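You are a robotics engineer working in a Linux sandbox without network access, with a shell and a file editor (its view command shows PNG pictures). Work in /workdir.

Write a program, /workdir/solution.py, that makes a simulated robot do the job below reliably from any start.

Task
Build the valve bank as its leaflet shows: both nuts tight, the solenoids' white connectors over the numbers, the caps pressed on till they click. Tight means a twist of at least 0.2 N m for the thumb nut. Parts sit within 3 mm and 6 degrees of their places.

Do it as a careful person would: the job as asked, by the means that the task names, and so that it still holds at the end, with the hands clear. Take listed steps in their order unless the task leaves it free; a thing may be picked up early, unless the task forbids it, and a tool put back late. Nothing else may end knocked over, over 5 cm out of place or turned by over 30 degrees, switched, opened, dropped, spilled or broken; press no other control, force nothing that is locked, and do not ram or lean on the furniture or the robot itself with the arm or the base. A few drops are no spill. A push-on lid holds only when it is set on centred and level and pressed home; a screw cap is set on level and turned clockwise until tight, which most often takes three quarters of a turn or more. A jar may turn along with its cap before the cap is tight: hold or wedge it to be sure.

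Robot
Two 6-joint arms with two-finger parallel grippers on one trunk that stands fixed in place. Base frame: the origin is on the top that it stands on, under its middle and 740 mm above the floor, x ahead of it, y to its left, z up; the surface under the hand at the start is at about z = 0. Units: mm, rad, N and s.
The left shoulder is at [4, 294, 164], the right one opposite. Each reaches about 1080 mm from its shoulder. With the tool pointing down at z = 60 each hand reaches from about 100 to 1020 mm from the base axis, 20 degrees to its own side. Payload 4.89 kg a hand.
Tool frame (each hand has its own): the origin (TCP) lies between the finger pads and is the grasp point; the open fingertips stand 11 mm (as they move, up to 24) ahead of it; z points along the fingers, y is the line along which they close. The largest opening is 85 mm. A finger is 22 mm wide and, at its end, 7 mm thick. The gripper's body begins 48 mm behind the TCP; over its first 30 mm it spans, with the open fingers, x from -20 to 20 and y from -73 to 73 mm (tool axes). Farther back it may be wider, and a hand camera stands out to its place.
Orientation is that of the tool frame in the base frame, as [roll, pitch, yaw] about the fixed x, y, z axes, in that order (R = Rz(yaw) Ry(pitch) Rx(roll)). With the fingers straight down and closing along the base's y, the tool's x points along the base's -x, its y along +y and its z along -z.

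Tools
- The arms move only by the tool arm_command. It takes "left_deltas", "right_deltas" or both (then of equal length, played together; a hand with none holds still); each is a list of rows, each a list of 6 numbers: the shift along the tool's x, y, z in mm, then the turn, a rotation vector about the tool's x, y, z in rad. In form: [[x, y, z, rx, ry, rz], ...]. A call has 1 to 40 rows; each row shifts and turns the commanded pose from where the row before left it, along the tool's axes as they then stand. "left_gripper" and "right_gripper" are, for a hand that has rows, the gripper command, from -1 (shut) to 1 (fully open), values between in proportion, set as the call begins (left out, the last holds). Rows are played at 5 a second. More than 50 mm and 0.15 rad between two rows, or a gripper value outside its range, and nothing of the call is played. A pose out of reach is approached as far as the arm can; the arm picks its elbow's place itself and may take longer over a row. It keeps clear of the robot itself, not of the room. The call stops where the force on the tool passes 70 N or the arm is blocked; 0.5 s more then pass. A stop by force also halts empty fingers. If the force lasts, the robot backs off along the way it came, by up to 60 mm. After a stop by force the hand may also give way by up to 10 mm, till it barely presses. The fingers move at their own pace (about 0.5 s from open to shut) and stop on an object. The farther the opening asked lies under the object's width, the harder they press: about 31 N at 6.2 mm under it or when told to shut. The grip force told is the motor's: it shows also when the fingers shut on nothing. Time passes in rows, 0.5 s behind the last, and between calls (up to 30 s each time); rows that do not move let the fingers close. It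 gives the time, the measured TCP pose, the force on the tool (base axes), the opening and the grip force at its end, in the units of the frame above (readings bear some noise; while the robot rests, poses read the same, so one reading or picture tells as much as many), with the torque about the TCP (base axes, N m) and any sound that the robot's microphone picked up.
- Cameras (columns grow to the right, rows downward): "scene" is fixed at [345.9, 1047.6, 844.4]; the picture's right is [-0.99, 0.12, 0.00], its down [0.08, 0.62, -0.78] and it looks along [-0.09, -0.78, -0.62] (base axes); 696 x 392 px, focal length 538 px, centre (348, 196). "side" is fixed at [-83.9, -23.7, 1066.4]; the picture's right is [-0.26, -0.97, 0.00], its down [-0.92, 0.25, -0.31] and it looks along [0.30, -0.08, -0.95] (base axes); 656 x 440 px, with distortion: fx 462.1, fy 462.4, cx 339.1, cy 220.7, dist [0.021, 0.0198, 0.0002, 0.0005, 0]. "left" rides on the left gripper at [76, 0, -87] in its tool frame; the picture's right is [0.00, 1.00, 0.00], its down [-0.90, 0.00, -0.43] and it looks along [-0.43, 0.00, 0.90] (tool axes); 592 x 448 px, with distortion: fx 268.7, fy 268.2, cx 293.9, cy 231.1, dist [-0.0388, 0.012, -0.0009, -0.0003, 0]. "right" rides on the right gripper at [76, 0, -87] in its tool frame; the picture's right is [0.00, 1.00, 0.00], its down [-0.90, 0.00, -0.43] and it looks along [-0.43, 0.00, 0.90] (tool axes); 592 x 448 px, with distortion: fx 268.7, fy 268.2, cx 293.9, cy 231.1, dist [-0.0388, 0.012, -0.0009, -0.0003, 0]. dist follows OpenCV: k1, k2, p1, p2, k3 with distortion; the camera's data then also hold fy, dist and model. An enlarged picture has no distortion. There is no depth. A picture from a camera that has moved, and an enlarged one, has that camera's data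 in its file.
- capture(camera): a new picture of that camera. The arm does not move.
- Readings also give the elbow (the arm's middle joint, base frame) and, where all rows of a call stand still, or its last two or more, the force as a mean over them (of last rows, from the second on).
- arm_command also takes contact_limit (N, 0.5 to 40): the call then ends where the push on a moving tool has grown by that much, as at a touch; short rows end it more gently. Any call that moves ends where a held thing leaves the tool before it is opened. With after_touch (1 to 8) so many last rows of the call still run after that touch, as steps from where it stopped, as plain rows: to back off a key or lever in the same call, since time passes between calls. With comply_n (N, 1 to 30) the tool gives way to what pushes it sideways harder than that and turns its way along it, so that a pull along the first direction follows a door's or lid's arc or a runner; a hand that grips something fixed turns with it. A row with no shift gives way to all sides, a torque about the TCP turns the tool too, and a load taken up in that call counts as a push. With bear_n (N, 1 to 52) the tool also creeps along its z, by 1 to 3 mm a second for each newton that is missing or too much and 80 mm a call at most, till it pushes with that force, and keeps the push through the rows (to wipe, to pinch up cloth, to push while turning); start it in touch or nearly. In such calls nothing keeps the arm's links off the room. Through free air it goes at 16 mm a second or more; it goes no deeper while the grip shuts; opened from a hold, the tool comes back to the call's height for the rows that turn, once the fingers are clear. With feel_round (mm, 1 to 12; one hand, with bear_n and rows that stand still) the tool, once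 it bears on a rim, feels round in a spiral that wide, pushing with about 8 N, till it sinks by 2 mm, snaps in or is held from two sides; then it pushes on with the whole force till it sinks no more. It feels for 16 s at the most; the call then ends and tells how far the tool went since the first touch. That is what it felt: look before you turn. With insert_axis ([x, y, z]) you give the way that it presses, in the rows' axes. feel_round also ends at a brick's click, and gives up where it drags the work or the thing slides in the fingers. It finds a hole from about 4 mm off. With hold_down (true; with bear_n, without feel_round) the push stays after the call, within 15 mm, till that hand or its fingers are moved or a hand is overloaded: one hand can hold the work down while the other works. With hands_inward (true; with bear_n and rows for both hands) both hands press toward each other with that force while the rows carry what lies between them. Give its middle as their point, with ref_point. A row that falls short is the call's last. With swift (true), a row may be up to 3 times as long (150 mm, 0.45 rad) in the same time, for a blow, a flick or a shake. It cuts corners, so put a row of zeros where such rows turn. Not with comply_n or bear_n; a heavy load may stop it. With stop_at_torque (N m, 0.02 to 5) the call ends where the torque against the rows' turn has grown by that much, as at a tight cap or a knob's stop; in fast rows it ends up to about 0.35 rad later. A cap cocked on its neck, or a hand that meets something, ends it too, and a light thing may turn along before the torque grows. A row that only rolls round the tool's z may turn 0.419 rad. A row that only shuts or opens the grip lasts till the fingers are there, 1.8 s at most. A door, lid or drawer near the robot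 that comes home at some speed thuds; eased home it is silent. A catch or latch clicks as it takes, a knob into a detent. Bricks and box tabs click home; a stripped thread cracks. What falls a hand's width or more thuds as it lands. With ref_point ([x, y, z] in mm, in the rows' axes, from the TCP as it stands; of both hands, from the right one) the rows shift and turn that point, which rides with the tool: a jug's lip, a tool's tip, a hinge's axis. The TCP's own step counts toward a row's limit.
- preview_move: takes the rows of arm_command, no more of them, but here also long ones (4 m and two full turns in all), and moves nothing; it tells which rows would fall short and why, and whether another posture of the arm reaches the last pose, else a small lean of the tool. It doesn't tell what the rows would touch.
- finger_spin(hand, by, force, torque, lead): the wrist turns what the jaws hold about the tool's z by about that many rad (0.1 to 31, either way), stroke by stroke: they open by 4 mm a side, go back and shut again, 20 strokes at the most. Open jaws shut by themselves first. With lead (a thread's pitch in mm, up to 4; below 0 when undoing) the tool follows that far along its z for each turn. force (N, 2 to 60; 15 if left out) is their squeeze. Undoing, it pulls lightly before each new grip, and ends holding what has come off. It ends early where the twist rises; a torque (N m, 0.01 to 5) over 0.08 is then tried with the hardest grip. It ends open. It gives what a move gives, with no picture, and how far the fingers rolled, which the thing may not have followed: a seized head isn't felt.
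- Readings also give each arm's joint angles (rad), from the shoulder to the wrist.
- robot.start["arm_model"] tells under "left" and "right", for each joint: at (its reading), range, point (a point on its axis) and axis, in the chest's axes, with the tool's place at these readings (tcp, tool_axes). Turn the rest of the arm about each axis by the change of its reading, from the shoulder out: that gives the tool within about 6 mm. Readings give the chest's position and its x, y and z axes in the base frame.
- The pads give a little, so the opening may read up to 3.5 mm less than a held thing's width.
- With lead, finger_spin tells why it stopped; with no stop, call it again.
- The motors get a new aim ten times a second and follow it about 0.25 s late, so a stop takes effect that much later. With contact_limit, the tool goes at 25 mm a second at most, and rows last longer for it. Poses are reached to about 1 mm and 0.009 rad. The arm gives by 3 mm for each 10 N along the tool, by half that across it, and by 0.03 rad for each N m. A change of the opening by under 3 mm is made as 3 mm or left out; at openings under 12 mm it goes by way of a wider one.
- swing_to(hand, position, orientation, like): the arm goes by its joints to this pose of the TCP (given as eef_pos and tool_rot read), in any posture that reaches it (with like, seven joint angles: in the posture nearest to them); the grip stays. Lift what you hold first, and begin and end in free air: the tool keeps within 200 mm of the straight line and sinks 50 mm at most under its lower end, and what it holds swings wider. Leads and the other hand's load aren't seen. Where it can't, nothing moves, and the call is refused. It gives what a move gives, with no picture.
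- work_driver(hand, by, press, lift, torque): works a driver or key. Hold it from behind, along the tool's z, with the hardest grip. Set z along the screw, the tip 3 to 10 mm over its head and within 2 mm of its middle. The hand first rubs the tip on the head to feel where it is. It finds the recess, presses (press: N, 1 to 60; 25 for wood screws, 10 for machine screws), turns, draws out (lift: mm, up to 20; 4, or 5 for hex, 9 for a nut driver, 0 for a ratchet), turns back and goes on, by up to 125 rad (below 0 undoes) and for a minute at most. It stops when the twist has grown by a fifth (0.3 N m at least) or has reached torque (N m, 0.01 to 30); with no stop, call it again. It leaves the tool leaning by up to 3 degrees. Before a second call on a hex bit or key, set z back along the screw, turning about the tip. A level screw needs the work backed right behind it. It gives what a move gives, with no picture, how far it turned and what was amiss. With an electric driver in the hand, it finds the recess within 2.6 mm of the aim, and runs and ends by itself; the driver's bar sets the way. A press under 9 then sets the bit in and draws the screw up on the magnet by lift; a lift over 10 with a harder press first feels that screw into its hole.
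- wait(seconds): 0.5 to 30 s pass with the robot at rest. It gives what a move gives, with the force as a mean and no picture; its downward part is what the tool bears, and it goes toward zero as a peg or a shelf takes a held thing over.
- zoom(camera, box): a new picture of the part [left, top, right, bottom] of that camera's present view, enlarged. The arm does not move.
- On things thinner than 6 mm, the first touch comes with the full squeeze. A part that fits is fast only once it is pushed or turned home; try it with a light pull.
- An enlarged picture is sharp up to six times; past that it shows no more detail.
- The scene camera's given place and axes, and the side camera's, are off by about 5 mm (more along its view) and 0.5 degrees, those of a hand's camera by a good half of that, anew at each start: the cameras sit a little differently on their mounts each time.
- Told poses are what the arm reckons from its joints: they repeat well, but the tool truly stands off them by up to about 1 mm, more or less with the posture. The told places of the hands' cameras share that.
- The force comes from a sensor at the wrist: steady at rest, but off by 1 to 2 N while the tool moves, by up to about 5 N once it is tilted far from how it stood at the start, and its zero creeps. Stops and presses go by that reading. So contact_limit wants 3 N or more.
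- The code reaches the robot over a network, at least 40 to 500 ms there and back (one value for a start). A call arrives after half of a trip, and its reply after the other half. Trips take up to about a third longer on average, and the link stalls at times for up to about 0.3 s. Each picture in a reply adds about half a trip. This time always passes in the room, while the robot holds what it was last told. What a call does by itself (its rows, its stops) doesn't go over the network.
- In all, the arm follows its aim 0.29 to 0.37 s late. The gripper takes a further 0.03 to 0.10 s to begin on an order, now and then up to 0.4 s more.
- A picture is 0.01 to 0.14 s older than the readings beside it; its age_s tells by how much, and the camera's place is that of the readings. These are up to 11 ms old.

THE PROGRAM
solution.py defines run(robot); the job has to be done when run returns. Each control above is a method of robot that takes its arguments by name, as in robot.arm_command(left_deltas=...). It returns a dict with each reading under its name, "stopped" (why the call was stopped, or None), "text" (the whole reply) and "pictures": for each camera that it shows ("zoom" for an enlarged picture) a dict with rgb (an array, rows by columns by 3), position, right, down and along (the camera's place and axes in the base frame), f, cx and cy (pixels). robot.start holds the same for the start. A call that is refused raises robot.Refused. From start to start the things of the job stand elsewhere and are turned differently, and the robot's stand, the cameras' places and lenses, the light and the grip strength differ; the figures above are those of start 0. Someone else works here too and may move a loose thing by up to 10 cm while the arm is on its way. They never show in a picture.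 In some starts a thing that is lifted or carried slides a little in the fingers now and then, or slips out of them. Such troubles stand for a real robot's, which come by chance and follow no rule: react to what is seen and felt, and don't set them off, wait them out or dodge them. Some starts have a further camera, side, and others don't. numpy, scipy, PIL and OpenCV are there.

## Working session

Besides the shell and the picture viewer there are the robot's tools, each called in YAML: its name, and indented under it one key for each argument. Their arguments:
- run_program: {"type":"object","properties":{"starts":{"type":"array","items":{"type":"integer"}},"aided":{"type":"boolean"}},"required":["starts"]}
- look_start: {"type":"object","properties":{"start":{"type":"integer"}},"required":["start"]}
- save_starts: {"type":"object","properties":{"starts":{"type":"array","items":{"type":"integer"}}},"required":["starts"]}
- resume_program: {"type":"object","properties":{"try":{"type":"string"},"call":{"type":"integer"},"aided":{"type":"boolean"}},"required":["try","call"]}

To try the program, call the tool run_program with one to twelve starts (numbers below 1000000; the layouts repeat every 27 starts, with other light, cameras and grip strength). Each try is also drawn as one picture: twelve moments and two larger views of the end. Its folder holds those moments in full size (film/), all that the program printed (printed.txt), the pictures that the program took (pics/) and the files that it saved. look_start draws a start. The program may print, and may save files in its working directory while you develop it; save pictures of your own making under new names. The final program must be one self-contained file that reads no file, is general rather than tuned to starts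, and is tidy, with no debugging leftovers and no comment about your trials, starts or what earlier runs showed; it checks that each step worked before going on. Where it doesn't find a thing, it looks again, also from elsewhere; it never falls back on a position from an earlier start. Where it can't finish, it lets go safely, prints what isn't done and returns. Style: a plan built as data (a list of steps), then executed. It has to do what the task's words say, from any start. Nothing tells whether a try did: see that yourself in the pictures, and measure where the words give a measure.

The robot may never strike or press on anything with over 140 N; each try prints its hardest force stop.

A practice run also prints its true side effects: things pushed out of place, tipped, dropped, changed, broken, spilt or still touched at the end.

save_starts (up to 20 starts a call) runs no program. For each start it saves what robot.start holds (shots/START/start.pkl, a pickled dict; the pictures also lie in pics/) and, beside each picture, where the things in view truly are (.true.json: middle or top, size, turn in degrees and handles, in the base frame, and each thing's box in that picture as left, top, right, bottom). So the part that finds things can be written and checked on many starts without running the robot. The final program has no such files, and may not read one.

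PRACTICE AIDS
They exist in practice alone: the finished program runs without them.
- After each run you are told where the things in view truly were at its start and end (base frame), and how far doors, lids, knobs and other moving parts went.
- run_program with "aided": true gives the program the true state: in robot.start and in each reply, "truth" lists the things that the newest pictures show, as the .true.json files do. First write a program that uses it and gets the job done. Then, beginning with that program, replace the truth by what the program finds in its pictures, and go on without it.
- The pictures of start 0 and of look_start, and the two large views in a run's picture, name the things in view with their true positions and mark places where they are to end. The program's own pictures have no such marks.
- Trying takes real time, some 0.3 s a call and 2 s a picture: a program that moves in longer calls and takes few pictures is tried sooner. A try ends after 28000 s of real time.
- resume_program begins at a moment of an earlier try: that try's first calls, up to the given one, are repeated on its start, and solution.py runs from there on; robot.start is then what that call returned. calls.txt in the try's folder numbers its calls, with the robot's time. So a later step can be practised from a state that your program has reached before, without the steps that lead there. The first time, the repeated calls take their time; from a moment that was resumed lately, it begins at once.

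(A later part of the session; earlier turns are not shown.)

```bash
cd /workdir && cat src/g_things.py src/h_chart.py
```

```text
# ---------------------------------------------------------------- the things of the job

STATIONS, STUDS = (-52.0, 0.0, 52.0), (-100.0, 100.0)
DECK, BAR_TOP, STEM_TOP = 45.0, 57.7, 99.0

# The manifold's x runs from station 1 to station 3; its numbers and ports are on its -y side.
MANIFOLD = Shape([box(290, 90, 0, 6, 'black'), box(236, 56, 6, DECK, 'steel')],
                 [Hole(10.4, DECK - 1, x) for x in STATIONS], spacing=4)
FITTINGS = Shape([box(22, 15, 14, 30, 'brass', x=129), box(18, 18, 12, 30, 'steel', x=-127)]
                 + [box(17, 14, 12, 29, 'blue', x, -35) for x in STATIONS]
                 + [Rod(4, DECK, 66, 'steel', x) for x in STUDS])

# The leaflet's x runs along its foot, its y up the sheet. Two of its pictures are landmarks:
# the cap, and the bank from above, onto which ABOVE_PANEL maps the manifold's frame.
LEAFLET_SLOPE = shift(z=6) @ turn(x=PI / 3)
ABOVE_PANEL = shift(150.5, 64) @ np.diag([0.314, 0.314, 0, 1])
LEAFLET = Shape([box(420, 300, -3, 0, 'white', y=150), box(91, 28, 0, 0.3, 'black', 150.5, 64),
                 box(21, 24, 0, 0.3, 'yellow', -14.5, 124.5)], spacing=5)
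LEAFLET_STAND = Shape([box(426, 304, -200, 1, 'any', y=150)])
CARTON_HEIGHT, CARTON_DEPTH = 135.0, 260.0


Pinch = namedtuple('Pinch', 'point yaw width')
ROUND = 24


@dataclass(eq=False)
class Kind:
    """A kind of loose thing.

    `attitudes` are the ways it can rest, the proper one first. `spins` is how often it looks
    alike in one turn about its z. `pinches` are where the fingers may take it, the best first.
    """
    name: str
    shape: Shape
    colour: str
    count: int
    attitudes: list
    spins: int
    pinches: tuple = ()

    def resting(self, attitude):
        """The pose in which it rests so on the origin."""
        middle = apply(attitude, self.shape.middle)
        return shift(-middle[0], -middle[1], -apply(attitude, self.shape.corners)[:, 2].min()) @ attitude

    def alike(self, pose):
        """The poses, turned about the upright, that cannot be told from this one."""
        spins = self.spins if abs(pose[2, 2]) > 0.99 else 1
        return [pose @ turn(z=2 * PI * k / spins) for k in range(spins)]


@dataclass(eq=False)
class Part:
    """A loose thing; `merit` is how well it was recognised in `view`."""
    kind: Kind
    pose: np.ndarray
    merit: float = 1.0
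    view: View = None

    @property
    def middle(self):
        return apply(self.pose, self.kind.shape.middle)

    @property
    def corners(self):
        return apply(self.pose, self.kind.shape.corners)

    @property
    def thing(self):
        return self.kind.shape, self.pose


UPRIGHT, UPENDED, LYING = np.eye(4), turn(y=PI), turn(y=PI / 2)
REST_HEIGHT = 14.0
CARTRIDGE = Kind('cartridge', Shape([Rod(10, 0, 23, 'brass'), Rod(14, 23, 27, 'brass'),
                                     Rod(6, 27, 66, 'steel'), Rod(4, 66, 77, 'steel')]),
                 'brass', 3, [UPRIGHT, turn(y=1.765), turn(y=1.4)], ROUND,
                 (Pinch((0, 0, 35.5), 0, 12), Pinch((0, 0, 43), 0, 12)))
BAR = Kind('clamp bar', Shape([box(232, 36, 0, 8, 'blue')], [Hole(6.4, 8, x) for x in STATIONS]
                              + [Hole(4.2, 8, x) for x in STUDS], spacing=3),
           'blue', 1, [UPRIGHT], 2, tuple(Pinch((x, 0, 4), 0, 36) for x in (0, 26, -26)))
NUT = Kind('thumb nut', Shape([Rod(7, 0, 6, 'brass'), Rod(12.3, 6, 18, 'brass')],
                              [Hole(4.25, 18), Hole(4.25, 0)]),
           'brass', 2, [UPRIGHT, turn(y=0.85), LYING, UPENDED], ROUND, (Pinch((0, 0, 12), 0, 25),))
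CAP = Kind('cap', Shape([Rod(9.5, 0, 15, 'yellow')], [Hole(4.2, 0)]),
           'yellow', 3, [UPRIGHT, LYING, UPENDED], ROUND, (Pinch((0, 0, 8.5), 0, 19),))
SOLENOIDS = [Kind(f'{colour} solenoid',
                  Shape([box(30, 34, 0, 32, colour), box(20, 12, 6, 25, 'white', y=-23)],
                        [Hole(6.5, 32), Hole(6.5, 0)]),
                  colour, 1, [UPRIGHT, LYING, turn(x=-PI / 2), turn(x=PI / 2)], 1,
                  (Pinch((0, 0, 16), PI / 2, 30), Pinch((0, -6, 16), 0, 46),
                   Pinch((0, 11, 16), PI / 2, 30), Pinch((0, -11, 16), PI / 2, 30)))
             for colour in ('red', 'black', 'green')]
RACK = Kind('rack', Shape([box(170, 48, 0, 20, 'tan')], spacing=4), 'tan', 1, [UPRIGHT], 2)
BAR_REST = Kind('bar rest', Shape([box(12, 60, 0, REST_HEIGHT, 'tan', x) for x in (-75, 75)]
                                  + [box(138, 16, 0, 7, 'tan')], spacing=4), 'tan', 1, [UPRIGHT], 2)
PARTS = [BAR, CARTRIDGE, NUT, CAP, *SOLENOIDS]
KINDS = [BAR, RACK, BAR_REST, *PARTS[1:]]


# ---------------------------------------------------------------- finding things

# Hues (degrees) once the bench's own colour is divided out.
HUES = {'red': (-20, 15), 'tan': (15, 36.5), 'brass': (36.5, 46.7), 'yellow': (46.7, 65),
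        'green': (110, 165), 'blue': (218, 255)}
# A gleam can make brass look yellow, and the reverse.
KINDRED = {'brass': ('brass', 'yellow'), 'yellow': ('brass', 'yellow')}
LEAST_SATURATION, BLACK_LEVEL = 0.3, 0.5
CHART_CELLS, LEAST_MERIT = 800, 0.7
Guess = namedtuple('Guess', 'agreed area pose')
agreed = attrgetter('agreed')


def kindred(colour):
    return KINDRED.get(colour, (colour,))


def disc(radius):
    size = 2 * int(round(radius)) + 1
    return cv2.getStructuringElement(cv2.MORPH_ELLIPSE, (size, size))


def fill(canvas, cells, value):
    corners = cv2.convexHull(np.clip(cells * 16, -1e6, 1e6).astype(np.int32))
    cv2.fillConvexPoly(canvas, corners, value, shift=4)


class Chart:
    """A picture laid flat on the bench, with a mask for each colour.

    The colours of the view's screens, the things already known, are left out of the masks.
    `blind` marks where they, or the picture's border, may hide something.
    """

    def __init__(self, view, bench, white=None):
        self.view, self.eye = view, view.eye
        middle = view.on_level(view.size / 2, 0)
        self.cell = 0.9 * norm(middle - self.eye) / view.focal[0]
        self.origin = middle[:2] - self.cell * CHART_CELLS / 2
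        steps = np.arange(CHART_CELLS) * self.cell
        self.x, self.y = np.meshgrid(self.origin[0] + steps, self.origin[1] + steps)
        pixels = view.project(np.dstack([self.x, self.y, 0 * self.x]))
        outside = ~view.inside(pixels)
        self.blind = outside | self.shadow(view.screens, 2)
        bare = (~self.blind & (bench[0, 0] < self.x) & (self.x < bench[1, 0])
                & (bench[0, 1] < self.y) & (self.y < bench[1, 1]))
        rgb = view.sample(pixels) + 6
        if white is None:
            white = np.median(rgb[bare] if bare.sum() > 500 else rgb[~outside], axis=0)
        self.white = white
        hue, saturation, self.light = cv2.split(cv2.cvtColor(rgb / white, cv2.COLOR_RGB2HSV))
        hue = (hue + 30) % 360 - 30
        self.masks = {colour: (low < hue) & (hue <= high) & (saturation > LEAST_SATURATION) & ~outside
                      for colour, (low, high) in HUES.items()}
        # Black plastic is a little bluer than the bench, a shadow a little warmer.
        bluish = (rgb[..., 2] / white[2]) / (rgb[..., 1] / white[1]) - 1
        self.masks['black'] = (self.light < BLACK_LEVEL + np.minimum(1.5 * bluish, 0.1)) & (saturation < 0.4) & bare
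        self.erase(view.screens)

    def erase(self, things):
        """Takes the things' colours out of the masks."""
        self.agreements = {}
        for colour, mask in self.masks.items():
            mask &= ~self.shadow(things, 4, None if colour == 'black' else ('any', *kindred(colour)))

    def mask(self, colours):
        return np.any([self.masks[colour] for colour in colours], axis=0)

    def cells(self, points):
        """Where points show in the chart."""
        reach = self.eye[2] / np.maximum(self.eye[2] - points[..., 2:], 1.0)
        return (self.eye[:2] + (points[..., :2] - self.eye[:2]) * reach - self.origin) / self.cell

    def point(self, cell, z):
        """The point at height z that shows in a cell."""
        out = self.origin + np.asarray(cell) * self.cell - self.eye[:2]
        return np.r_[self.eye[:2] + out * (1 - z / self.eye[2]), z]

    def shadow(self, things, margin, colours=None):
        """The cells that the things' solids, or those of some colours, cover."""
        canvas = np.zeros((CHART_CELLS, CHART_CELLS), np.uint8)
        for shape, pose in things:
            for solid, hull in zip(shape.solids, shape.hulls):
                points = apply(pose, hull)
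                if (colours is None or solid.colour in colours) and points[:, 2].min() < self.eye[2]:
                    fill(canvas, self.cells(points), 1)
        return cv2.dilate(canvas, disc(margin / self.cell)) > 0

    def blobs(self, colours, width, least_area):
        """The middle cells of the patches of some colours that are so wide, the largest first."""
        mask = cv2.morphologyEx(self.mask(colours).astype(np.uint8), cv2.MORPH_OPEN,
                                disc(width / 2 / self.cell))
        _, _, stats, middles = cv2.connectedComponentsWithStats(mask)
        areas = stats[1:, cv2.CC_STAT_AREA] * self.cell ** 2
        return [middles[k + 1] for k in np.argsort(-areas) if areas[k] > least_area]

    def has(self, colours, cell):
        """Whether the masks of some colours still have something round a cell."""
        (left, top), (right, bottom) = (np.maximum(cell + way * 8 / self.cell, 0).astype(int) for way in (-1, 1))
        return self.mask(colours)[top:bottom, left:right].mean() > 0.2

    def agreement(self, colour):
        """What each cell says for a solid of a colour; for a grey one it can only speak against."""
        if colour not in self.agreements:
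            if colour in self.masks:
                covered = self.blind | self.mask(self.masks)
                votes = np.select([self.masks[colour], self.mask(kindred(colour)), covered], [1, 0.4, -0.2], -1)
            else:
                votes = -0.5 * self.mask(HUES)
            self.agreements[colour] = votes.astype(np.float32)
        return self.agreements[colour]

    def match(self, shape, pose, reach):
        """Slides a shape over the bench to where its colours agree best with the chart.

        `agreed` is the area (mm2) that agrees less that which doesn't, `area` its coloured area.
        """
        hulls = [self.cells(apply(pose, hull)) for hull in shape.hulls]
        low, high = np.vstack(hulls).min(0), np.vstack(hulls).max(0)
        slack = int(reach / self.cell) + 1
        low, high = np.floor(low).astype(int), np.ceil(high).astype(int) + 1
        if (high - low).max() > 2 * CHART_CELLS:
            return Guess(0.0, 1.0, pose)
        drawn = np.zeros((high - low)[::-1], np.uint8)
        colours = [solid.colour for solid in shape.solids]
        for index in shape.far_to_near(apply(inverse(pose), self.eye)):
            fill(drawn, hulls[index] - low, colours.index(colours[index]) + 1)
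        scores = sum(cv2.matchTemplate(window(self.agreement(colour), low - slack, high + slack),
                                       (drawn == colours.index(colour) + 1).astype(np.float32),
                                       cv2.TM_CCORR) for colour in set(colours))
        _, best, _, place = cv2.minMaxLoc(scores)
        z = apply(pose, shape.middle)[2]
        slide = (np.array(place) - slack) * self.cell * (1 - z / self.eye[2])
        coloured = np.isin(drawn, [k + 1 for k, colour in enumerate(colours) if colour in self.masks])
        return Guess(best * self.cell ** 2, (coloured.sum() + 1) * self.cell ** 2, shift(*slide) @ pose)

    def shows(self, shape, pose):
        """Near 1 where the shape's colours are there, near -1 where they are seen to be missing."""
        guess = self.match(shape, pose, 3)
        return guess.agreed / guess.area

    def placed(self, shape, pose, colour, cell):
        """The pose, shifted over the bench till the shape's solids of a colour show in a cell."""
        points = np.vstack([hull for solid, hull in zip(shape.solids, shape.hulls)
                            if solid.colour == colour])
        anchor = apply(pose, (points.min(0) + points.max(0)) / 2)
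        return shift(*(self.point(cell, anchor[2]) - anchor)) @ pose


def window(image, low, high):
    """A part of an image, which may reach over its border."""
    return cv2.warpAffine(image, np.float32([[1, 0, -low[0]], [0, 1, -low[1]]]), tuple(map(int, high - low)),
                          flags=cv2.INTER_NEAREST, borderValue=-0.2)


def refine(views, shape, pose, spreads, reaches):
    """Fits a shape that is near a pose. `spreads` are for base x, y, z and turns about them."""
    middle = shift(*apply(pose, shape.middle))

    def moved(values):
        return middle @ twist(values) @ inverse(middle) @ pose

    fit = fit_edges(views, shape, lambda values, view: inverse(view.pose) @ moved(values),
                    np.maximum(spreads, 1e-4), reaches)
    return moved(fit.values), fit


def best_supported(fits):
    """Of fits of a large shape, the pose that the pictures bear out best; None if none will do."""
    fits = [(fit.support, pose) for pose, fit in fits if fit.support > 0.5 and fit.count > 150]
    return max(fits, key=lambda each: each[0])[1] if fits else None


def find_manifold(charts):
    """The manifold's pose, perhaps end for end; None if it doesn't show."""
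    fits = []
    for chart in charts:
        ahead = shift(*chart.view.on_level(chart.view.size * [0.5, 0.35], 0))
        pose = max((chart.match(MANIFOLD, ahead @ turn(z=yaw), 300)
                    for yaw in np.arange(60) * PI / 60), key=agreed).pose
        guess = max((chart.match(MANIFOLD, pose @ turn(z=yaw), 20) for yaw in (-0.025, 0, 0.025)),
                    key=agreed)
        fits.append(refine([chart.view], MANIFOLD, guess.pose, (8, 8, 0, 0, 0, 0.05), (8, 6, 4)))
    return best_supported(fits)


def right_way_round(charts, pose):
    """Of the manifold's two ways round, that which has its silencer and ports where they show."""
    def shown(way):
        return sum((chart.masks[colour] & chart.shadow([(FITTINGS, way)], 1, [colour])).sum()
                   for chart in charts for colour in ('brass', 'blue'))

    return max((pose, pose @ turn(z=PI)), key=shown)


def lights_at(charts, points):
    """How light the charts show rows of points; masked where they don't show them."""
    lights = []
    for chart in charts:
        column, row = np.clip(chart.cells(points), 0, CHART_CELLS - 1).astype(int).transpose(2, 0, 1)
        lights.append(np.ma.masked_array(chart.light[row, column], chart.blind[row, column]))
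    return np.ma.hstack(lights)


def find_leaflet(charts):
    """The leaflet's pose, found by its yellow cap and its dark view from above; or None."""
    panel = apply(ABOVE_PANEL, [[x, y, 0] for x in range(-120, 121, 30) for y in (-30, 0, 30)])
    paper = apply(ABOVE_PANEL, [[x, y, 0] for x in range(-120, 121, 30) for y in (-90, 90)])
    fits = []
    for chart in charts:
        for cell in chart.blobs(['yellow'], 8, 400):
            poses = [chart.placed(LEAFLET, turn(z=yaw) @ LEAFLET_SLOPE, 'yellow', cell)
                     for yaw in np.linspace(-0.8, 0.8, 81) - PI / 2]
            dark, light = (lights_at(charts, np.array([apply(pose, points) for pose in poses]))
                           for points in (panel, paper))
            contrast = (light.mean(1) - 2 * light.std(1) - dark.mean(1)).filled(-1)
            fits.append(refine([each.view for each in charts], LEAFLET, poses[contrast.argmax()],
                               (8, 8, 0, 0, 0, 0.05), (12, 8, 6, 4)))
    return best_supported(fits)


def solenoid_order(view, sheet, white):
    """The solenoids that a picture of the leaflet shows at the stations; None if it is unclear."""
    square = np.dstack([*np.meshgrid(np.arange(-18.0, 19), np.arange(-15.0, 16)), np.zeros((31, 37))])
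    order = []
    for x in STATIONS:
        rgb = view.sample(view.project(apply(sheet @ ABOVE_PANEL @ shift(x), square))) + 6
        hue, saturation, _ = cv2.split(cv2.cvtColor(rgb / white, cv2.COLOR_RGB2HSV))
        hue = (hue + 30) % 360 - 30
        shares = {colour: np.mean((HUES[colour][0] < hue) & (hue <= HUES[colour][1])
                                  & (saturation > LEAST_SATURATION)) for colour in ('red', 'green')}
        colour = max(shares, key=shares.get) if max(shares.values()) > 0.15 else 'black'
        order += [kind for kind in SOLENOIDS if kind.colour == colour]
    return order if len(set(order)) == len(SOLENOIDS) else None


def find_cartons(charts):
    """How far ahead the row of cartons begins; None if it doesn't show."""
    fronts = []
    for chart in charts:
        card = (chart.masks['tan'] | chart.masks['brass']).astype(np.uint8)
        wide = cv2.morphologyEx(card, cv2.MORPH_OPEN, np.ones((int(90 / chart.cell),) * 2, np.uint8))
        wide = cv2.dilate(wide, np.ones((1, int(200 / chart.cell)), np.uint8))
        strip = cv2.morphologyEx(card, cv2.MORPH_OPEN, np.ones((int(40 / chart.cell), 1), np.uint8))
        _, labels = cv2.connectedComponents(strip)
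        cartons = np.isin(labels, labels[(wide & strip) > 0])
        fronts += list(chart.x[0, cartons.argmax(1)[cartons.any(1)]])
    return np.percentile(fronts, 20) if fronts else None


def find_wall(charts, span):
    """Where, to the robot's right, the light bench ends at a dark wall; None if it doesn't show."""
    sides = np.arange(-450.0, -900.0, -4.0)
    points = np.dstack([*np.meshgrid(np.linspace(*span, 30), sides), np.zeros((len(sides), 30))])
    light = np.ma.log(np.ma.median(lights_at(charts, points), axis=1))
    drops = (light[:-2] - light[2:]).filled(0)
    return sides[drops.argmax() + 1] if drops.max() > 0.15 else None


def rest_poses(kind, attitude):
    """The poses in which a kind of thing rests on the origin, turned all the way round."""
    spins = len(kind.alike(attitude))
    count = 1 if spins == ROUND else 24
    return [turn(z=2 * PI / spins * k / count) @ kind.resting(attitude) for k in range(count)]


def edge_evidence(view, shape, pose):
    """The length (mm) of a shape's edges that a picture shows, less that which it lacks."""
    _, pixels, normals = outline(view, shape, inverse(view.pose) @ pose)
    if len(pixels) == 0:
        return 0.0
    scale = view.scale(apply(pose, shape.middle))
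    gaps, strengths = nearest_edges(view, pixels, normals, 2 * scale)
    there = np.clip(strengths / view.grain / 4 - 0.5, 0, 1) * (np.abs(gaps) < max(scale, 1.2))
    return (there - 0.55).sum() * shape.spacing


def identify(chart, cell, options):
    """The part that best explains a patch of colour, of the (kind, level) options; or None."""
    guesses = []
    for kind, level in options:
        for attitude in kind.attitudes:
            poses = [chart.placed(kind.shape, shift(z=level) @ pose, kind.colour, cell)
                     for pose in rest_poses(kind, attitude)]
            matches = [chart.match(kind.shape, pose, 6 + kind.shape.radius / 3) for pose in poses]
            around = [each.agreed for each in matches]
            peaks = (around >= np.roll(around, 1)) & (around >= np.roll(around, -1))
            guesses += [(guess, kind) for guess in itertools.compress(matches, peaks)]
    guesses.sort(key=lambda each: -each[0].agreed)
    most, best, found = guesses[0][0].agreed, -np.inf, None
    for guess, kind in guesses[:20]:
        if guess.agreed > max(0.6 * most, 0.3 * guess.area):
            pose, _ = refine([chart.view], kind.shape, guess.pose, (3, 3, 0, 0, 0, 0.15), (3, 2, 1.5, 1))
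            guess = chart.match(kind.shape, pose, 0)
            edges = edge_evidence(chart.view, kind.shape, pose) / np.sqrt(most) / 10
            score = guess.agreed / most + edges + 0.04 * (pose[2, 2] > 0.99)
            if score > best:
                best, found = score, Part(kind, pose, guess.agreed / guess.area + edges, chart.view)
    return found if found and found.merit > LEAST_MERIT else None
```

```bash
cd /workdir && cat src/i_bench.py src/j_grips.py dev/hooks.py dev/fake.py dev/env.py
```

```text
# ---------------------------------------------------------------- the bench

START_HEIGHT, SURVEY_HEIGHT, CRUISE_HEIGHT = 340.0, 430.0, 100.0
REAR, LEFT_END = -330.0, 700.0
MAST = [(MAST_FOOT, np.eye(4)), rod_between(MAST_POLE[0][0], MAST_POLE[1][0], 25)]


class Bench:
    """What is known of the bench. Of the two arms `arm` works, while `idle` stands parked."""

    def __init__(self, robot):
        self.arm, self.idle = (Arm(robot, name) for name in SIDES)
        self.top = np.array([[-45.0, -520.0], [400.0, LEFT_END]])
        self.bounds = np.array([[REAR, -515.0], [700.0, LEFT_END]])
        self.manifold = self.leaflet = self.chart = self.hold = None
        self.floor = START_HEIGHT - 40
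        self.furniture, self.loose, self.fitted, self.open_seats = [], [], [], []

    def things(self, but=None):
        """All that stands on the bench, as shapes with their poses."""
        fixed = [] if self.manifold is None else [(MANIFOLD, self.manifold), (FITTINGS, self.manifold)]
        return (self.furniture + [thing for thing in fixed if thing[0] is not but]
                + [part.thing for part in self.fitted + self.loose if part is not but])

    def screens(self, but=None):
        return MAST + arm_screens(self.idle.side, self.idle.joints) + self.things(but)

    def room(self, arm, opening, but=None, **options):
        other = self.idle.joints if arm is self.arm else PARKED
        return Room(arm.side, other, self.things(but), self.bounds, opening, **options)

    def travel(self, goal, opening=None):
        """Takes the working hand to a pose, high over the loose things."""
        load = self.hold and apply(self.hold.held, self.hold.kind.shape.skin)
        width = max(self.arm.opening, opening or 0)
        room = self.room(self.arm, width, load=load, floor=self.floor, finger_margin=10, body_margin=15)
        self.arm.travel(goal, room, opening)

    def swap(self):
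        """Parks the working arm, so that the other one can work."""
        self.travel(forward(self.arm.side, PARKED)[0][0])
        self.arm, self.idle = self.idle, self.arm

    def look(self, points=None, but=None):
        view = self.arm.look(points)
        view.screens += self.screens(but)
        return view

    def reaches(self, pose):
        """Takes the open hand to a pose, if it can get there."""
        try:
            if np.isfinite(self.room(self.arm, FULL_OPENING).crowding([pose])[0]):
                self.travel(pose, FULL_OPENING)
                return True
        except NoRoute:
            pass
        return False

    def views_from(self, poses, but=None):
        """Yields a picture from each of the poses that the hand can get to."""
        return (self.look(but=but) for pose in poses if self.reaches(pose))

    def raise_hands(self):
        for arm in (self.arm, self.idle):
            if arm.pose[2, 3] < START_HEIGHT:
                arm.glide(shift(z=START_HEIGHT - arm.pose[2, 3]) @ arm.aim)
        self.arm, self.idle = self.idle, self.arm
        self.swap()

    def find_fixtures(self):
        """Finds the manifold, the leaflet, the cartons and the wall."""
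        poses = [hand_pose((x, y, SURVEY_HEIGHT), yaw) for x, yaw in ((215, 0), (290, -0.4), (150, 0.3))
                 for y in (230, -20, -270)]
        charts = []
        for view in self.views_from(poses):
            charts.append(Chart(view, self.top))
            if len(charts) >= 3:
                found = find_manifold(charts), find_leaflet(charts), find_cartons(charts)
                if all(each is not None for each in found):
                    break
        else:
            raise Trouble('the manifold, the leaflet or the cartons are nowhere to be seen')
        self.manifold, self.leaflet, front = found
        cartons = Shape([box(CARTON_DEPTH, 2400, 0, CARTON_HEIGHT, 'any', x=CARTON_DEPTH / 2)])
        self.furniture = [(LEAFLET_STAND, self.leaflet), (cartons, shift(x=front - 3))]
        self.top[1, 0], self.bounds[1, 0], self.floor = front, front + CARTON_DEPTH, CRUISE_HEIGHT
        views = [chart.view for chart in charts]
        close = self.calibrate(views)
        for view in views + close:
            view.pose = view.told @ self.arm.mount
            view.screens = [thing for thing in view.screens if thing[0] is not FITTINGS]
        self.manifold = right_way_round([Chart(view, self.top) for view in close], self.manifold)
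        wall = find_wall([Chart(view, self.top) for view in views], (200, front - 20))
        if wall is not None:
            self.top[0, 1] = self.bounds[0, 1] = wall

    def calibrate(self, earlier=()):
        """Finds how the camera sits on the hand from views of the manifold; returns the new ones."""
        x, y = self.manifold[:2, 3]
        poses = [hand_pose((x + 20, y, z), yaw * self.arm.side)
                 for yaw, z in ((0, 330), (-1.9, 215), (-0.6, 185), (0.7, 215))]
        views = list(self.views_from(poses, but=MANIFOLD))

        def manifold(values):
            return self.manifold @ twist([values[0], values[1], 0, 0, 0, values[2]])

        fit = fit_edges([*earlier, *views], MANIFOLD,
                        lambda values, view: inverse(view.told @ twist(values[3:])) @ manifold(values),
                        [10, 10, 0.1, 3, 3, 3, 0.01, 0.01, 0.01], [8, 6, 4, 3, 2, 1.5, 1, 0.7, 0.7])
        if len(views) < 3 or fit.support < 0.6:
            raise Trouble(f'the {self.arm.name} camera does not show the manifold well')
        self.manifold, self.arm.mount = manifold(fit.values), twist(fit.values[3:])
        return views

    def read_leaflet(self):
        """The solenoids in the order of the stations, as the leaflet's view from above has them."""
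        panel = apply(self.leaflet @ ABOVE_PANEL, [[x, y, 0] for x in (-190, 190) for y in (-90, 90)])
        x, y, _ = panel.mean(0)
        poses = [hand_pose((x - back, y + aside, z), -aside / 300, 0.15)
                 for back, z in ((150, 300), (110, 380)) for aside in (60, 160, -60)]
        for view in self.views_from(poses):
            white = Chart(view, self.top).white
            view.screens = self.arm.own_screens(self.arm.pose, FULL_OPENING)
            sheet, _ = refine([view], LEAFLET, self.leaflet, (8, 8, 0, 0, 0, 0.03), (10, 6, 4, 2))
            order = solenoid_order(self.arm.look(panel), sheet, white)
            if order:
                return order
        raise Trouble('the leaflet cannot be read')

    def levels_under(self, chart, cell, kind):
        """The heights of the surfaces on which a thing that shows in a cell may stand."""
        def foot(level):
            return chart.point(cell, level + 12) - 12 * UP

        levels = {0.0, REST_HEIGHT} if kind is BAR else {0.0}
        for shape, pose in self.things() if kind.spins != 2 else []:
            for solid in shape.solids:
                if isinstance(solid, Box) and solid.colour in ('black', 'steel', 'tan', 'blue'):
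                    level = pose[2, 3] + solid.high[2]
                    if pose[2, 2] > 0.99 and solid_gap(solid, apply(inverse(pose), foot(level))) < 6:
                        levels.add(level)
        levels |= {seat[2] for each, seat in self.open_seats if each is kind and norm(foot(seat[2]) - seat) < 25}
        return sorted(levels)

    def examine(self, chart, cell, colour):
        """Enlarges what shows at a cell of a chart; the part that it is, or None."""
        kinds = [kind for kind in KINDS if kind.colour in kindred(colour)]
        reach = max(kind.shape.radius for kind in kinds) + 25
        point = chart.point(cell, 12)
        close = Chart(self.look(ring(reach, 12, *point[:2], 8)[0]), self.top, chart.white)
        cells = close.blobs(kindred(colour), 5, 80)
        if not cells:
            return None
        cell = min(cells, key=lambda cell: norm(cell - close.cells(point)))
        return identify(close, cell, [(kind, level) for kind in kinds
                                      for level in self.levels_under(close, cell, kind)])

    def observe(self):
        """Brings the list of loose things up to date with what the camera sees; returns the chart."""
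        known, self.loose = self.loose, []
        chart = Chart(self.look(), self.top)
        self.loose = [part for part in known if chart.shows(*part.thing) > -0.5]
        chart.erase([part.thing for part in self.loose])
        for colours in dict.fromkeys(kindred(kind.colour) for kind in KINDS):
            for cell in chart.blobs(colours, 6, 120)[:10]:
                point = chart.point(cell, 12)[:2]
                if ((self.top[0] - 60 < point).all() and (point < self.top[1]).all() and chart.has(colours, cell)
                        and any(self.lacks(kind) for kind in KINDS if kind.colour in colours)):
                    part = self.examine(chart, cell, colours[0])
                    if part:
                        chart.erase([each.thing for each in self.note(part)])
        return chart

    def sight(self, part):
        """Looks afresh at a listed part from near by; returns what is there now, or None."""
        self.chart = self.observe()
        if part not in self.loose:
            return None
        self.loose.remove(part)
        found = self.examine(self.chart, self.chart.cells(part.middle), part.kind.colour)
        return found and self.note(found)[0]

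    def note(self, part):
        """Lists a part, in place of what was taken to be there; returns what it has listed."""
        parts = [part]
        if part.kind is BAR and abs(part.pose[2, 3] - REST_HEIGHT) < 1:
            parts.append(Part(BAR_REST, shift(z=-REST_HEIGHT) @ part.pose))
        for new in parts:
            self.loose = [old for old in self.loose if old.kind.colour not in kindred(new.kind.colour)
                          or norm(old.middle[:2] - new.middle[:2]) > 15] + [new]
        return parts

    def lacks(self, kind):
        return sum(part.kind is kind for part in self.loose + self.fitted) < kind.count

    def spots(self, spacing):
        """A grid of points just over the bench."""
        xs, ys = (np.arange(low + 15, high, spacing) for low, high in self.top.T)
        return np.array([[x, y, 10] for x in xs for y in ys if abs(y - self.manifold[1, 3]) < 600])

    def search(self, kinds):
        """Looks the bench over, with one hand and then the other, till all these parts are listed."""
        spots = self.spots(30)
        unseen = 1 / (1 + (norm(spots[:, :2] - self.arm.pose[:2, 3]) / 250) ** 2)
        for is_second in (False, True):
            if is_second:
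                self.swap()
            lookouts = self.lookouts(spots)
            for _ in range(min(7, len(lookouts))):
                pose, seen = lookouts.pop(np.argmax([unseen @ seen for _, seen in lookouts]))
                unseen[seen] *= 0.02
                if self.reaches(pose):
                    self.observe()
                if not any(map(self.lacks, kinds)):
                    return

    def lookouts(self, spots):
        """Poses high over the bench, each with the spots that show well from it."""
        poses = [hand_pose((x, self.manifold[1, 3] + y, SURVEY_HEIGHT), yaw) for x in (130, 230, 330)
                 for y in range(-420, 421, 140) for yaw in (0, PI / 2, PI, -PI / 2)]
        costs = self.room(self.arm, FULL_OPENING, body_margin=25).crowding(poses)
        lookouts = []
        screens = [thing for thing in self.screens() if thing[0] is not MANIFOLD and thing[0].radius > 60]
        for pose in itertools.compress(poses, costs < 0.3):
            view = self.arm.view_from(pose)
            view.screens += screens
            steep = norm(spots[:, :2] - view.eye[:2]) < 0.8 * view.eye[2]
            lookouts.append((pose, steep & view.inside(view.project(spots), 25) & ~view.screened(spots)))
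        return lookouts

    def free_spots(self, near):
        """A few places, not far from a point, where a part can stand with room all round."""
        spots = self.spots(25)
        posts = [(Shape([Rod(190, 0, 20, 'any')]), shift(*arm_foot(side))) for side in SIDES.values()]
        gaps = [shape_gap(spots, *thing) for thing in self.things() + posts + MAST]
        gaps += [spots[:, 0] - 60, 500 - np.abs(spots[:, 1] - self.manifold[1, 3])]
        gaps = np.min(gaps, axis=0)
        merits = np.where(gaps > 35, np.minimum(gaps, 80) - 0.03 * norm(spots - near), -np.inf)
        chosen = []
        while len(chosen) < 4 and np.isfinite(merits.max()):
            chosen.append(spots[merits.argmax()] * [1, 1, 0])
            merits[norm(spots - chosen[-1]) < 130] = -np.inf
        return chosen


# ---------------------------------------------------------------- choosing how to take a part

PINCH_DEPTH, PAD_WIDTH, TIP_CLEARANCE = 5.5, 22.0, 1.7
FINGER_ROOM, HOVER_HEIGHT = 10.0, 110.0
LEANS = np.arange(-17, 19) * PI / 18
# A grip's pose is the tool's in the part's frame. A move takes a part from its `place` to its
# seat or, if it names an attitude, to a free spot, where it is set down that way up.
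Grip = namedtuple('Grip', 'pose width cost')
Move = namedtuple('Move', 'cost arm part place grip attitude')
cost = attrgetter('cost')


def lean_of(tool):
    """How far the fingers lean from straight down; infinite unless they close level."""
    lean = np.arccos(np.clip(-tool[2, 2], -1, 1))
    return lean if abs(tool[2, 1]) < 0.1 and lean < 1.1 else np.inf


def hover(tool):
    """The pose from which the hand comes down along its fingers."""
    return tool @ shift(z=HOVER_HEIGHT / tool[2, 2])


def grips(kind, attitudes, leans):
    """Yields the grips that keep the fingertips off the bench with the part in these attitudes."""
    for (rank, pinch), side, lean in itertools.product(enumerate(kind.pinches), (0, PI), leans):
        tip = tip_ahead(pinch.width)
        pose = deepest = hand_pose(pinch.point, pinch.yaw + side, lean) @ shift(z=PINCH_DEPTH - tip)
        leaning = sum(lean_of(attitude @ pose) ** 2 for attitude in attitudes)
        if np.isfinite(leaning) and (side == 0 or lean != 0 or kind.spins == 1):
            for up in [attitude[2, :3] for attitude in attitudes]:
                lowest = (apply(pose, [[x * PAD_WIDTH / 2, 0, tip] for x in (-1, 1)]) @ up).min()
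                pose = shift(*up * max((kind.shape.corners @ up).min() + TIP_CLEARANCE - lowest, 0)) @ pose
            drawn_back = -(inverse(deepest) @ pose)[2, 3]
            if drawn_back < 8.5:
                yield Grip(pose, pinch.width, 1.5 * min(rank, 2) + 0.5 * drawn_back + 3 * leaning)


def grip_costs(bench, arm, kind, grip, places, part=None):
    """How crowded it is to hold a part at each of some places, and to carry it to or from there."""
    tools = np.array([place @ grip.pose for place in places])
    opening = grip.width + FINGER_ROOM
    costs = bench.room(arm, opening, floor=-1).crowding(tools)
    ways = [pose for tool in tools[costs < np.inf]
            for pose in (tool @ shift(z=-35), tool @ shift(z=-70), hover(tool))]
    laden = bench.room(arm, opening, but=part, load=apply(inverse(grip.pose), kind.shape.skin))
    costs[costs < np.inf] += laden.crowding(ways).reshape(-1, 3).mean(1)
    return costs


def pick_up(bench, arm, part, grip):
    """The best of the ways round in which a grip can take a part: its cost and the part's pose."""
    places = part.kind.alike(part.pose)
    costs = grip.cost + grip_costs(bench, arm, part.kind, grip, places, part)
    costs += [0.25 * norm(untwist(inverse(arm.pose) @ place @ grip.pose)[3:]) for place in places]
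    return costs.min(), places[costs.argmin()]


def onto_seat(bench, arm, kind, grip, seat):
    """The best of the ways round in which a part in a grip can be seated: its cost and its pose.

    A nut needs room for whole turns, and begins where the wrist has a long turn ahead.
    """
    places = kind.alike(seat)
    costs = grip_costs(bench, arm, kind, grip, places)
    joints = [solve_joints(arm.side, place @ grip.pose) for place in places]
    rolls = np.array([np.nan if each is None else arm.side * each[5] for each in joints])
    if kind is NUT:
        is_free = np.isfinite(costs).sum() >= len(costs) - 2 and np.isfinite(costs[np.abs(rolls) < PI]).all()
        costs += 2 * np.nan_to_num(np.abs(rolls - 2.5)) if is_free else np.inf
    else:
        costs += 0.1 * np.nan_to_num(np.abs(rolls))
    return costs.min(), places[costs.argmin()]


def righting_costs(bench, arm, kind, places):
    """How crowded it would be to take a lying part again from over its top, to stand it up."""
    poses = [hand_pose(apply(place, kind.shape.middle) + 25 * (UP + place[:3, 2]),
                       np.arctan2(place[1, 2], place[0, 2]), -0.8) for place in places]
    return np.minimum(bench.room(arm, 45, body_margin=20).crowding(poses), 10)


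def onto_spot(bench, arm, kind, grip, attitude, spots):
    """The best place on one of some spots for a part in a grip: its cost and its pose."""
    things = bench.things() + MAST
    places = [shift(*spot) @ turn(z=k * PI / 4) @ kind.resting(attitude) for spot in spots for k in range(8)]
    places = [place for place in places
              if min(shape_gap(apply(place, kind.shape.skin), *thing).min() for thing in things) > 12]
    if not places:
        return np.inf, None
    costs = grip_costs(bench, arm, kind, grip, places) + 0.01 * np.arange(len(places))
    if abs(attitude[2, 2]) < 0.9:
        costs += righting_costs(bench, arm, kind, places)
    return costs.min(), places[costs.argmin()]


def direct_moves(bench, arm, parts, seat):
    """Yields the moves that take one of some standing parts straight to a seat."""
    kind = parts[0].kind
    for grip in grips(kind, [UPRIGHT], [0.0]):
        takes = [(part, *pick_up(bench, arm, part, grip)) for part in parts if part.pose[2, 2] > 0.99]
        if any(np.isfinite(taking) for _, taking, _ in takes):
            seating, _ = onto_seat(bench, arm, kind, grip, seat)
            yield from (Move(taking + seating, arm, part, place, grip, None) for part, taking, place in takes)


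def relay_moves(bench, arm, part):
    """Yields a move that sets a part down in the open, as nearly upright as one move can get it."""
    kind, spots = part.kind, bench.free_spots(part.middle)
    for number, attitude in enumerate(kind.attitudes):
        takes = [(*pick_up(bench, arm, part, grip), grip) for grip in grips(kind, [part.pose, attitude], LEANS)]
        for taking, place, grip in sorted(takes, key=lambda take: take[0]):
            setting = onto_spot(bench, arm, kind, grip, attitude, spots)[0] if np.isfinite(taking) else np.inf
            if np.isfinite(setting):
                yield Move(taking + setting + 20 * number, arm, part, place, grip, attitude)
                return


def choose_move(bench, kind, seat):
    """The next move toward seating a part of a kind; a neighbour's, if that is in its way."""
    parts = sorted((part for part in bench.loose if part.kind is kind), key=attrgetter('merit'))[::-1]
    if not parts:
        raise Trouble(f'no {kind.name} is to be seen')
    parts = parts[:kind.count - sum(part.kind is kind for part in bench.fitted)]
    neighbours = [other for other in bench.loose if other.kind.pinches and other not in parts
                  and min(norm(part.corners - other.middle).min() for part in parts) < 100]
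    rounds = [lambda arm: direct_moves(bench, arm, parts, seat)]
    rounds += [lambda arm, part=part: relay_moves(bench, arm, part) for part in parts + neighbours]
    for moves_of in rounds:
        moves = list(moves_of(bench.arm))
        if not any(move.cost < 10 for move in moves):
            moves += [move._replace(cost=move.cost + 3) for move in moves_of(bench.idle)]
        if any(np.isfinite(move.cost) for move in moves):
            return min(moves, key=cost)
    raise Trouble(f'neither hand can get at a {kind.name}')

# ======== DEV HOOKS (never in the final program)
import pickle, time
np.set_printoptions(suppress=True, precision=2, linewidth=200)
LOG = open('log.txt', 'a', buffering=1)
TRUTH, COUNT, T0 = {}, itertools.count(), time.time()
def log(*a): print(f'{time.time()-T0:5.0f}', *a, file=LOG)
class Spy:
    def __init__(s, robot):
        s.r, s.start, s.Refused, s.n, s.pics = robot, robot.start, robot.Refused, 0, 0
    def __getattr__(s, name):
        def call(**k):
            out = getattr(s.r, name)(**k); s.n += 1; TRUTH['n'] = s.n
            if 'truth' in out and name in ('capture', 'zoom'):
                t = out['truth']; TRUTH['last'] = t['things'] if isinstance(t, dict) else t
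            if out.get('stopped') or out.get('heard'): log(f'  [{s.n}]', (out.get('stopped') or '')[:150], out.get('heard') or '')
            return out
        return call
def dump_view(v):
    return dict(png=cv2.imencode('.png', v.rgb)[1], told=v.told, pose=v.pose, focal=v.focal, centre=v.centre, lens=v.lens,
                screens=[([(type(x).__name__, tuple(x)) for x in sh.solids], p) for sh, p in v.screens])
_identify = identify
def identify(chart, cell, options):
    part = _identify(chart, cell, options); k = next(COUNT)
    pickle.dump(dict(view=dump_view(chart.view), white=chart.white, top=TRUTH['bench'].top, cell=cell, options=[(x.name, l) for x, l in options], truth=TRUTH.get('last')), open(f'id{k:03d}.pkl', 'wb'))
    log('id', k, options[0][0].colour, chart.point(cell, 12)[:2].round(), '->', part and (part.kind.name, part.middle.round(1), round(float(np.degrees(np.arccos(part.pose[2, 2].clip(-1, 1))))), round(float(np.degrees(heading(part.pose)))), round(float(part.merit), 2)))
    return part
_init = Bench.__init__
def init(self, robot): TRUTH['bench'] = self; _init(self, robot)
Bench.__init__ = init
exec(open('/workdir/dev/sv.py').read())
class FA:
    def __init__(s,name): s.name=name; s.side=SIDES[name]; s.joints=PARKED; s.pose=hand_pose((200,0,200)); s.opening=40
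KN={k.name:k for k in KINDS}
def fake(i):
    b=Bench.__new__(Bench); b.arm,b.idle=FA('right'),FA('left'); b.hold=None
    T=truth(i); Lt=[t for t in T if 'leaflet' in t['name']][0]; L=Lt['centre']
    fx=469 if L[0]>500 else 419; cy=round((L[1]+3)/50)*50-3
    b.manifold=shift(fx-215,cy,0)@turn(z=-PI/2)
    b.leaflet=shift(*L[:2],0)@turn(z=np.radians(Lt['yaw']))@shift(y=-97.5)@LEAFLET_SLOPE
    b.furniture=[(LEAFLET_STAND,b.leaflet),(Shape([box(260,2400,0,135,'any',x=130)]),shift(fx))]
    b.top=np.array([[-45,cy-591],[fx,700.]]); b.bounds=np.array([[-330,cy-591],[fx+260,700.]]); b.floor=100
    b.loose=[]; b.fitted=[]; b.open_seats=[]
    for n,c,yaw,tilt in true_parts(i):
        if n in('bar rest','rack'): continue
        k=KN[n]; att=turn(y=1.765) if tilt>50 else UPRIGHT
        P=shift(*c[:2],0)@turn(z=np.radians(yaw))@k.resting(att)
        if k is BAR: P=shift(z=14)@P
        if k is CARTRIDGE and c[2]>42: P=shift(z=6)@P
        b.note(Part(k,P))
    b.note(Part(RACK,shift(fx-142,cy+300)@turn(z=PI/2)))
    return b
SEATS=[(CARTRIDGE,shift(x,0,22)) for x in STATIONS]+[(BAR,shift(z=49.7))]+[(NUT,shift(x,0,57.7)) for x in STUDS]+[(k,shift(x,0,57.7)) for k,x in zip(SOLENOIDS,STATIONS)]+[(CAP,shift(x,0,91)) for x in STATIONS]
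def dry(b,seats=SEATS):
    out=[]
    for kind,seat in seats:
        seat=b.manifold@seat
        for tries in range(5):
            t=time.time()
            try: m=choose_move(b,kind,seat)
            except Trouble as e: out.append(f'FAIL {kind.name}'); break
            if m.arm is not b.arm: b.arm,b.idle=b.idle,b.arm; out.append('|')
            b.loose.remove(m.part)
            if m.attitude is None:
                b.fitted.append(Part(kind,seat)); out.append(f'{kind.name[:3]}{m.cost:.0f}'+('' if m.grip.width==kind.pinches[0].width else '*')); break
            c,P=onto_spot(b,m.arm,m.part.kind,m.grip,m.attitude,b.free_spots(m.part.middle))
            out.append(f'[{m.part.kind.name[:3]} {m.cost:.0f} w{m.grip.width} lean {lean_of(m.place@m.grip.pose):.2f}>{lean_of(P@m.grip.pose):.2f} up {P[2,2]:.1f} {P[:2,3].round()} {time.time()-t:.0f}s]')
            if P[2,2]>.99 and m.part.kind.spins==ROUND: P=shift(*P[:3,3])
            elif m.part.kind.spins==ROUND: P=shift(*P[:3,3])@turn(z=np.arctan2(P[1,2],P[0,2]))@turn(y=np.arccos(P[2,2]))
            b.note(Part(m.part.kind,P))
    return out
import sys,glob,json,os
sys.path.insert(0,'/workdir/dev')
from cam import load,rect
from mont import mont
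from truth import truth
for f in sorted(glob.glob('/workdir/src/*.py')):
    exec(compile(open(f).read(),f,'exec'))
def draw(view,items,k=2,img=None):
    im=cv2.resize(view.rgb,None,fx=k,fy=k,interpolation=cv2.INTER_CUBIC) if img is None else img
    for shape,pose in items:
        _,px,n=outline(view,shape,inverse(view.pose)@pose)
        for p in px: cv2.circle(im,tuple(np.round(((p+.5)*k-.5)*8).astype(int)),6,(255,0,255),-1,cv2.LINE_AA,3)
    return im
```

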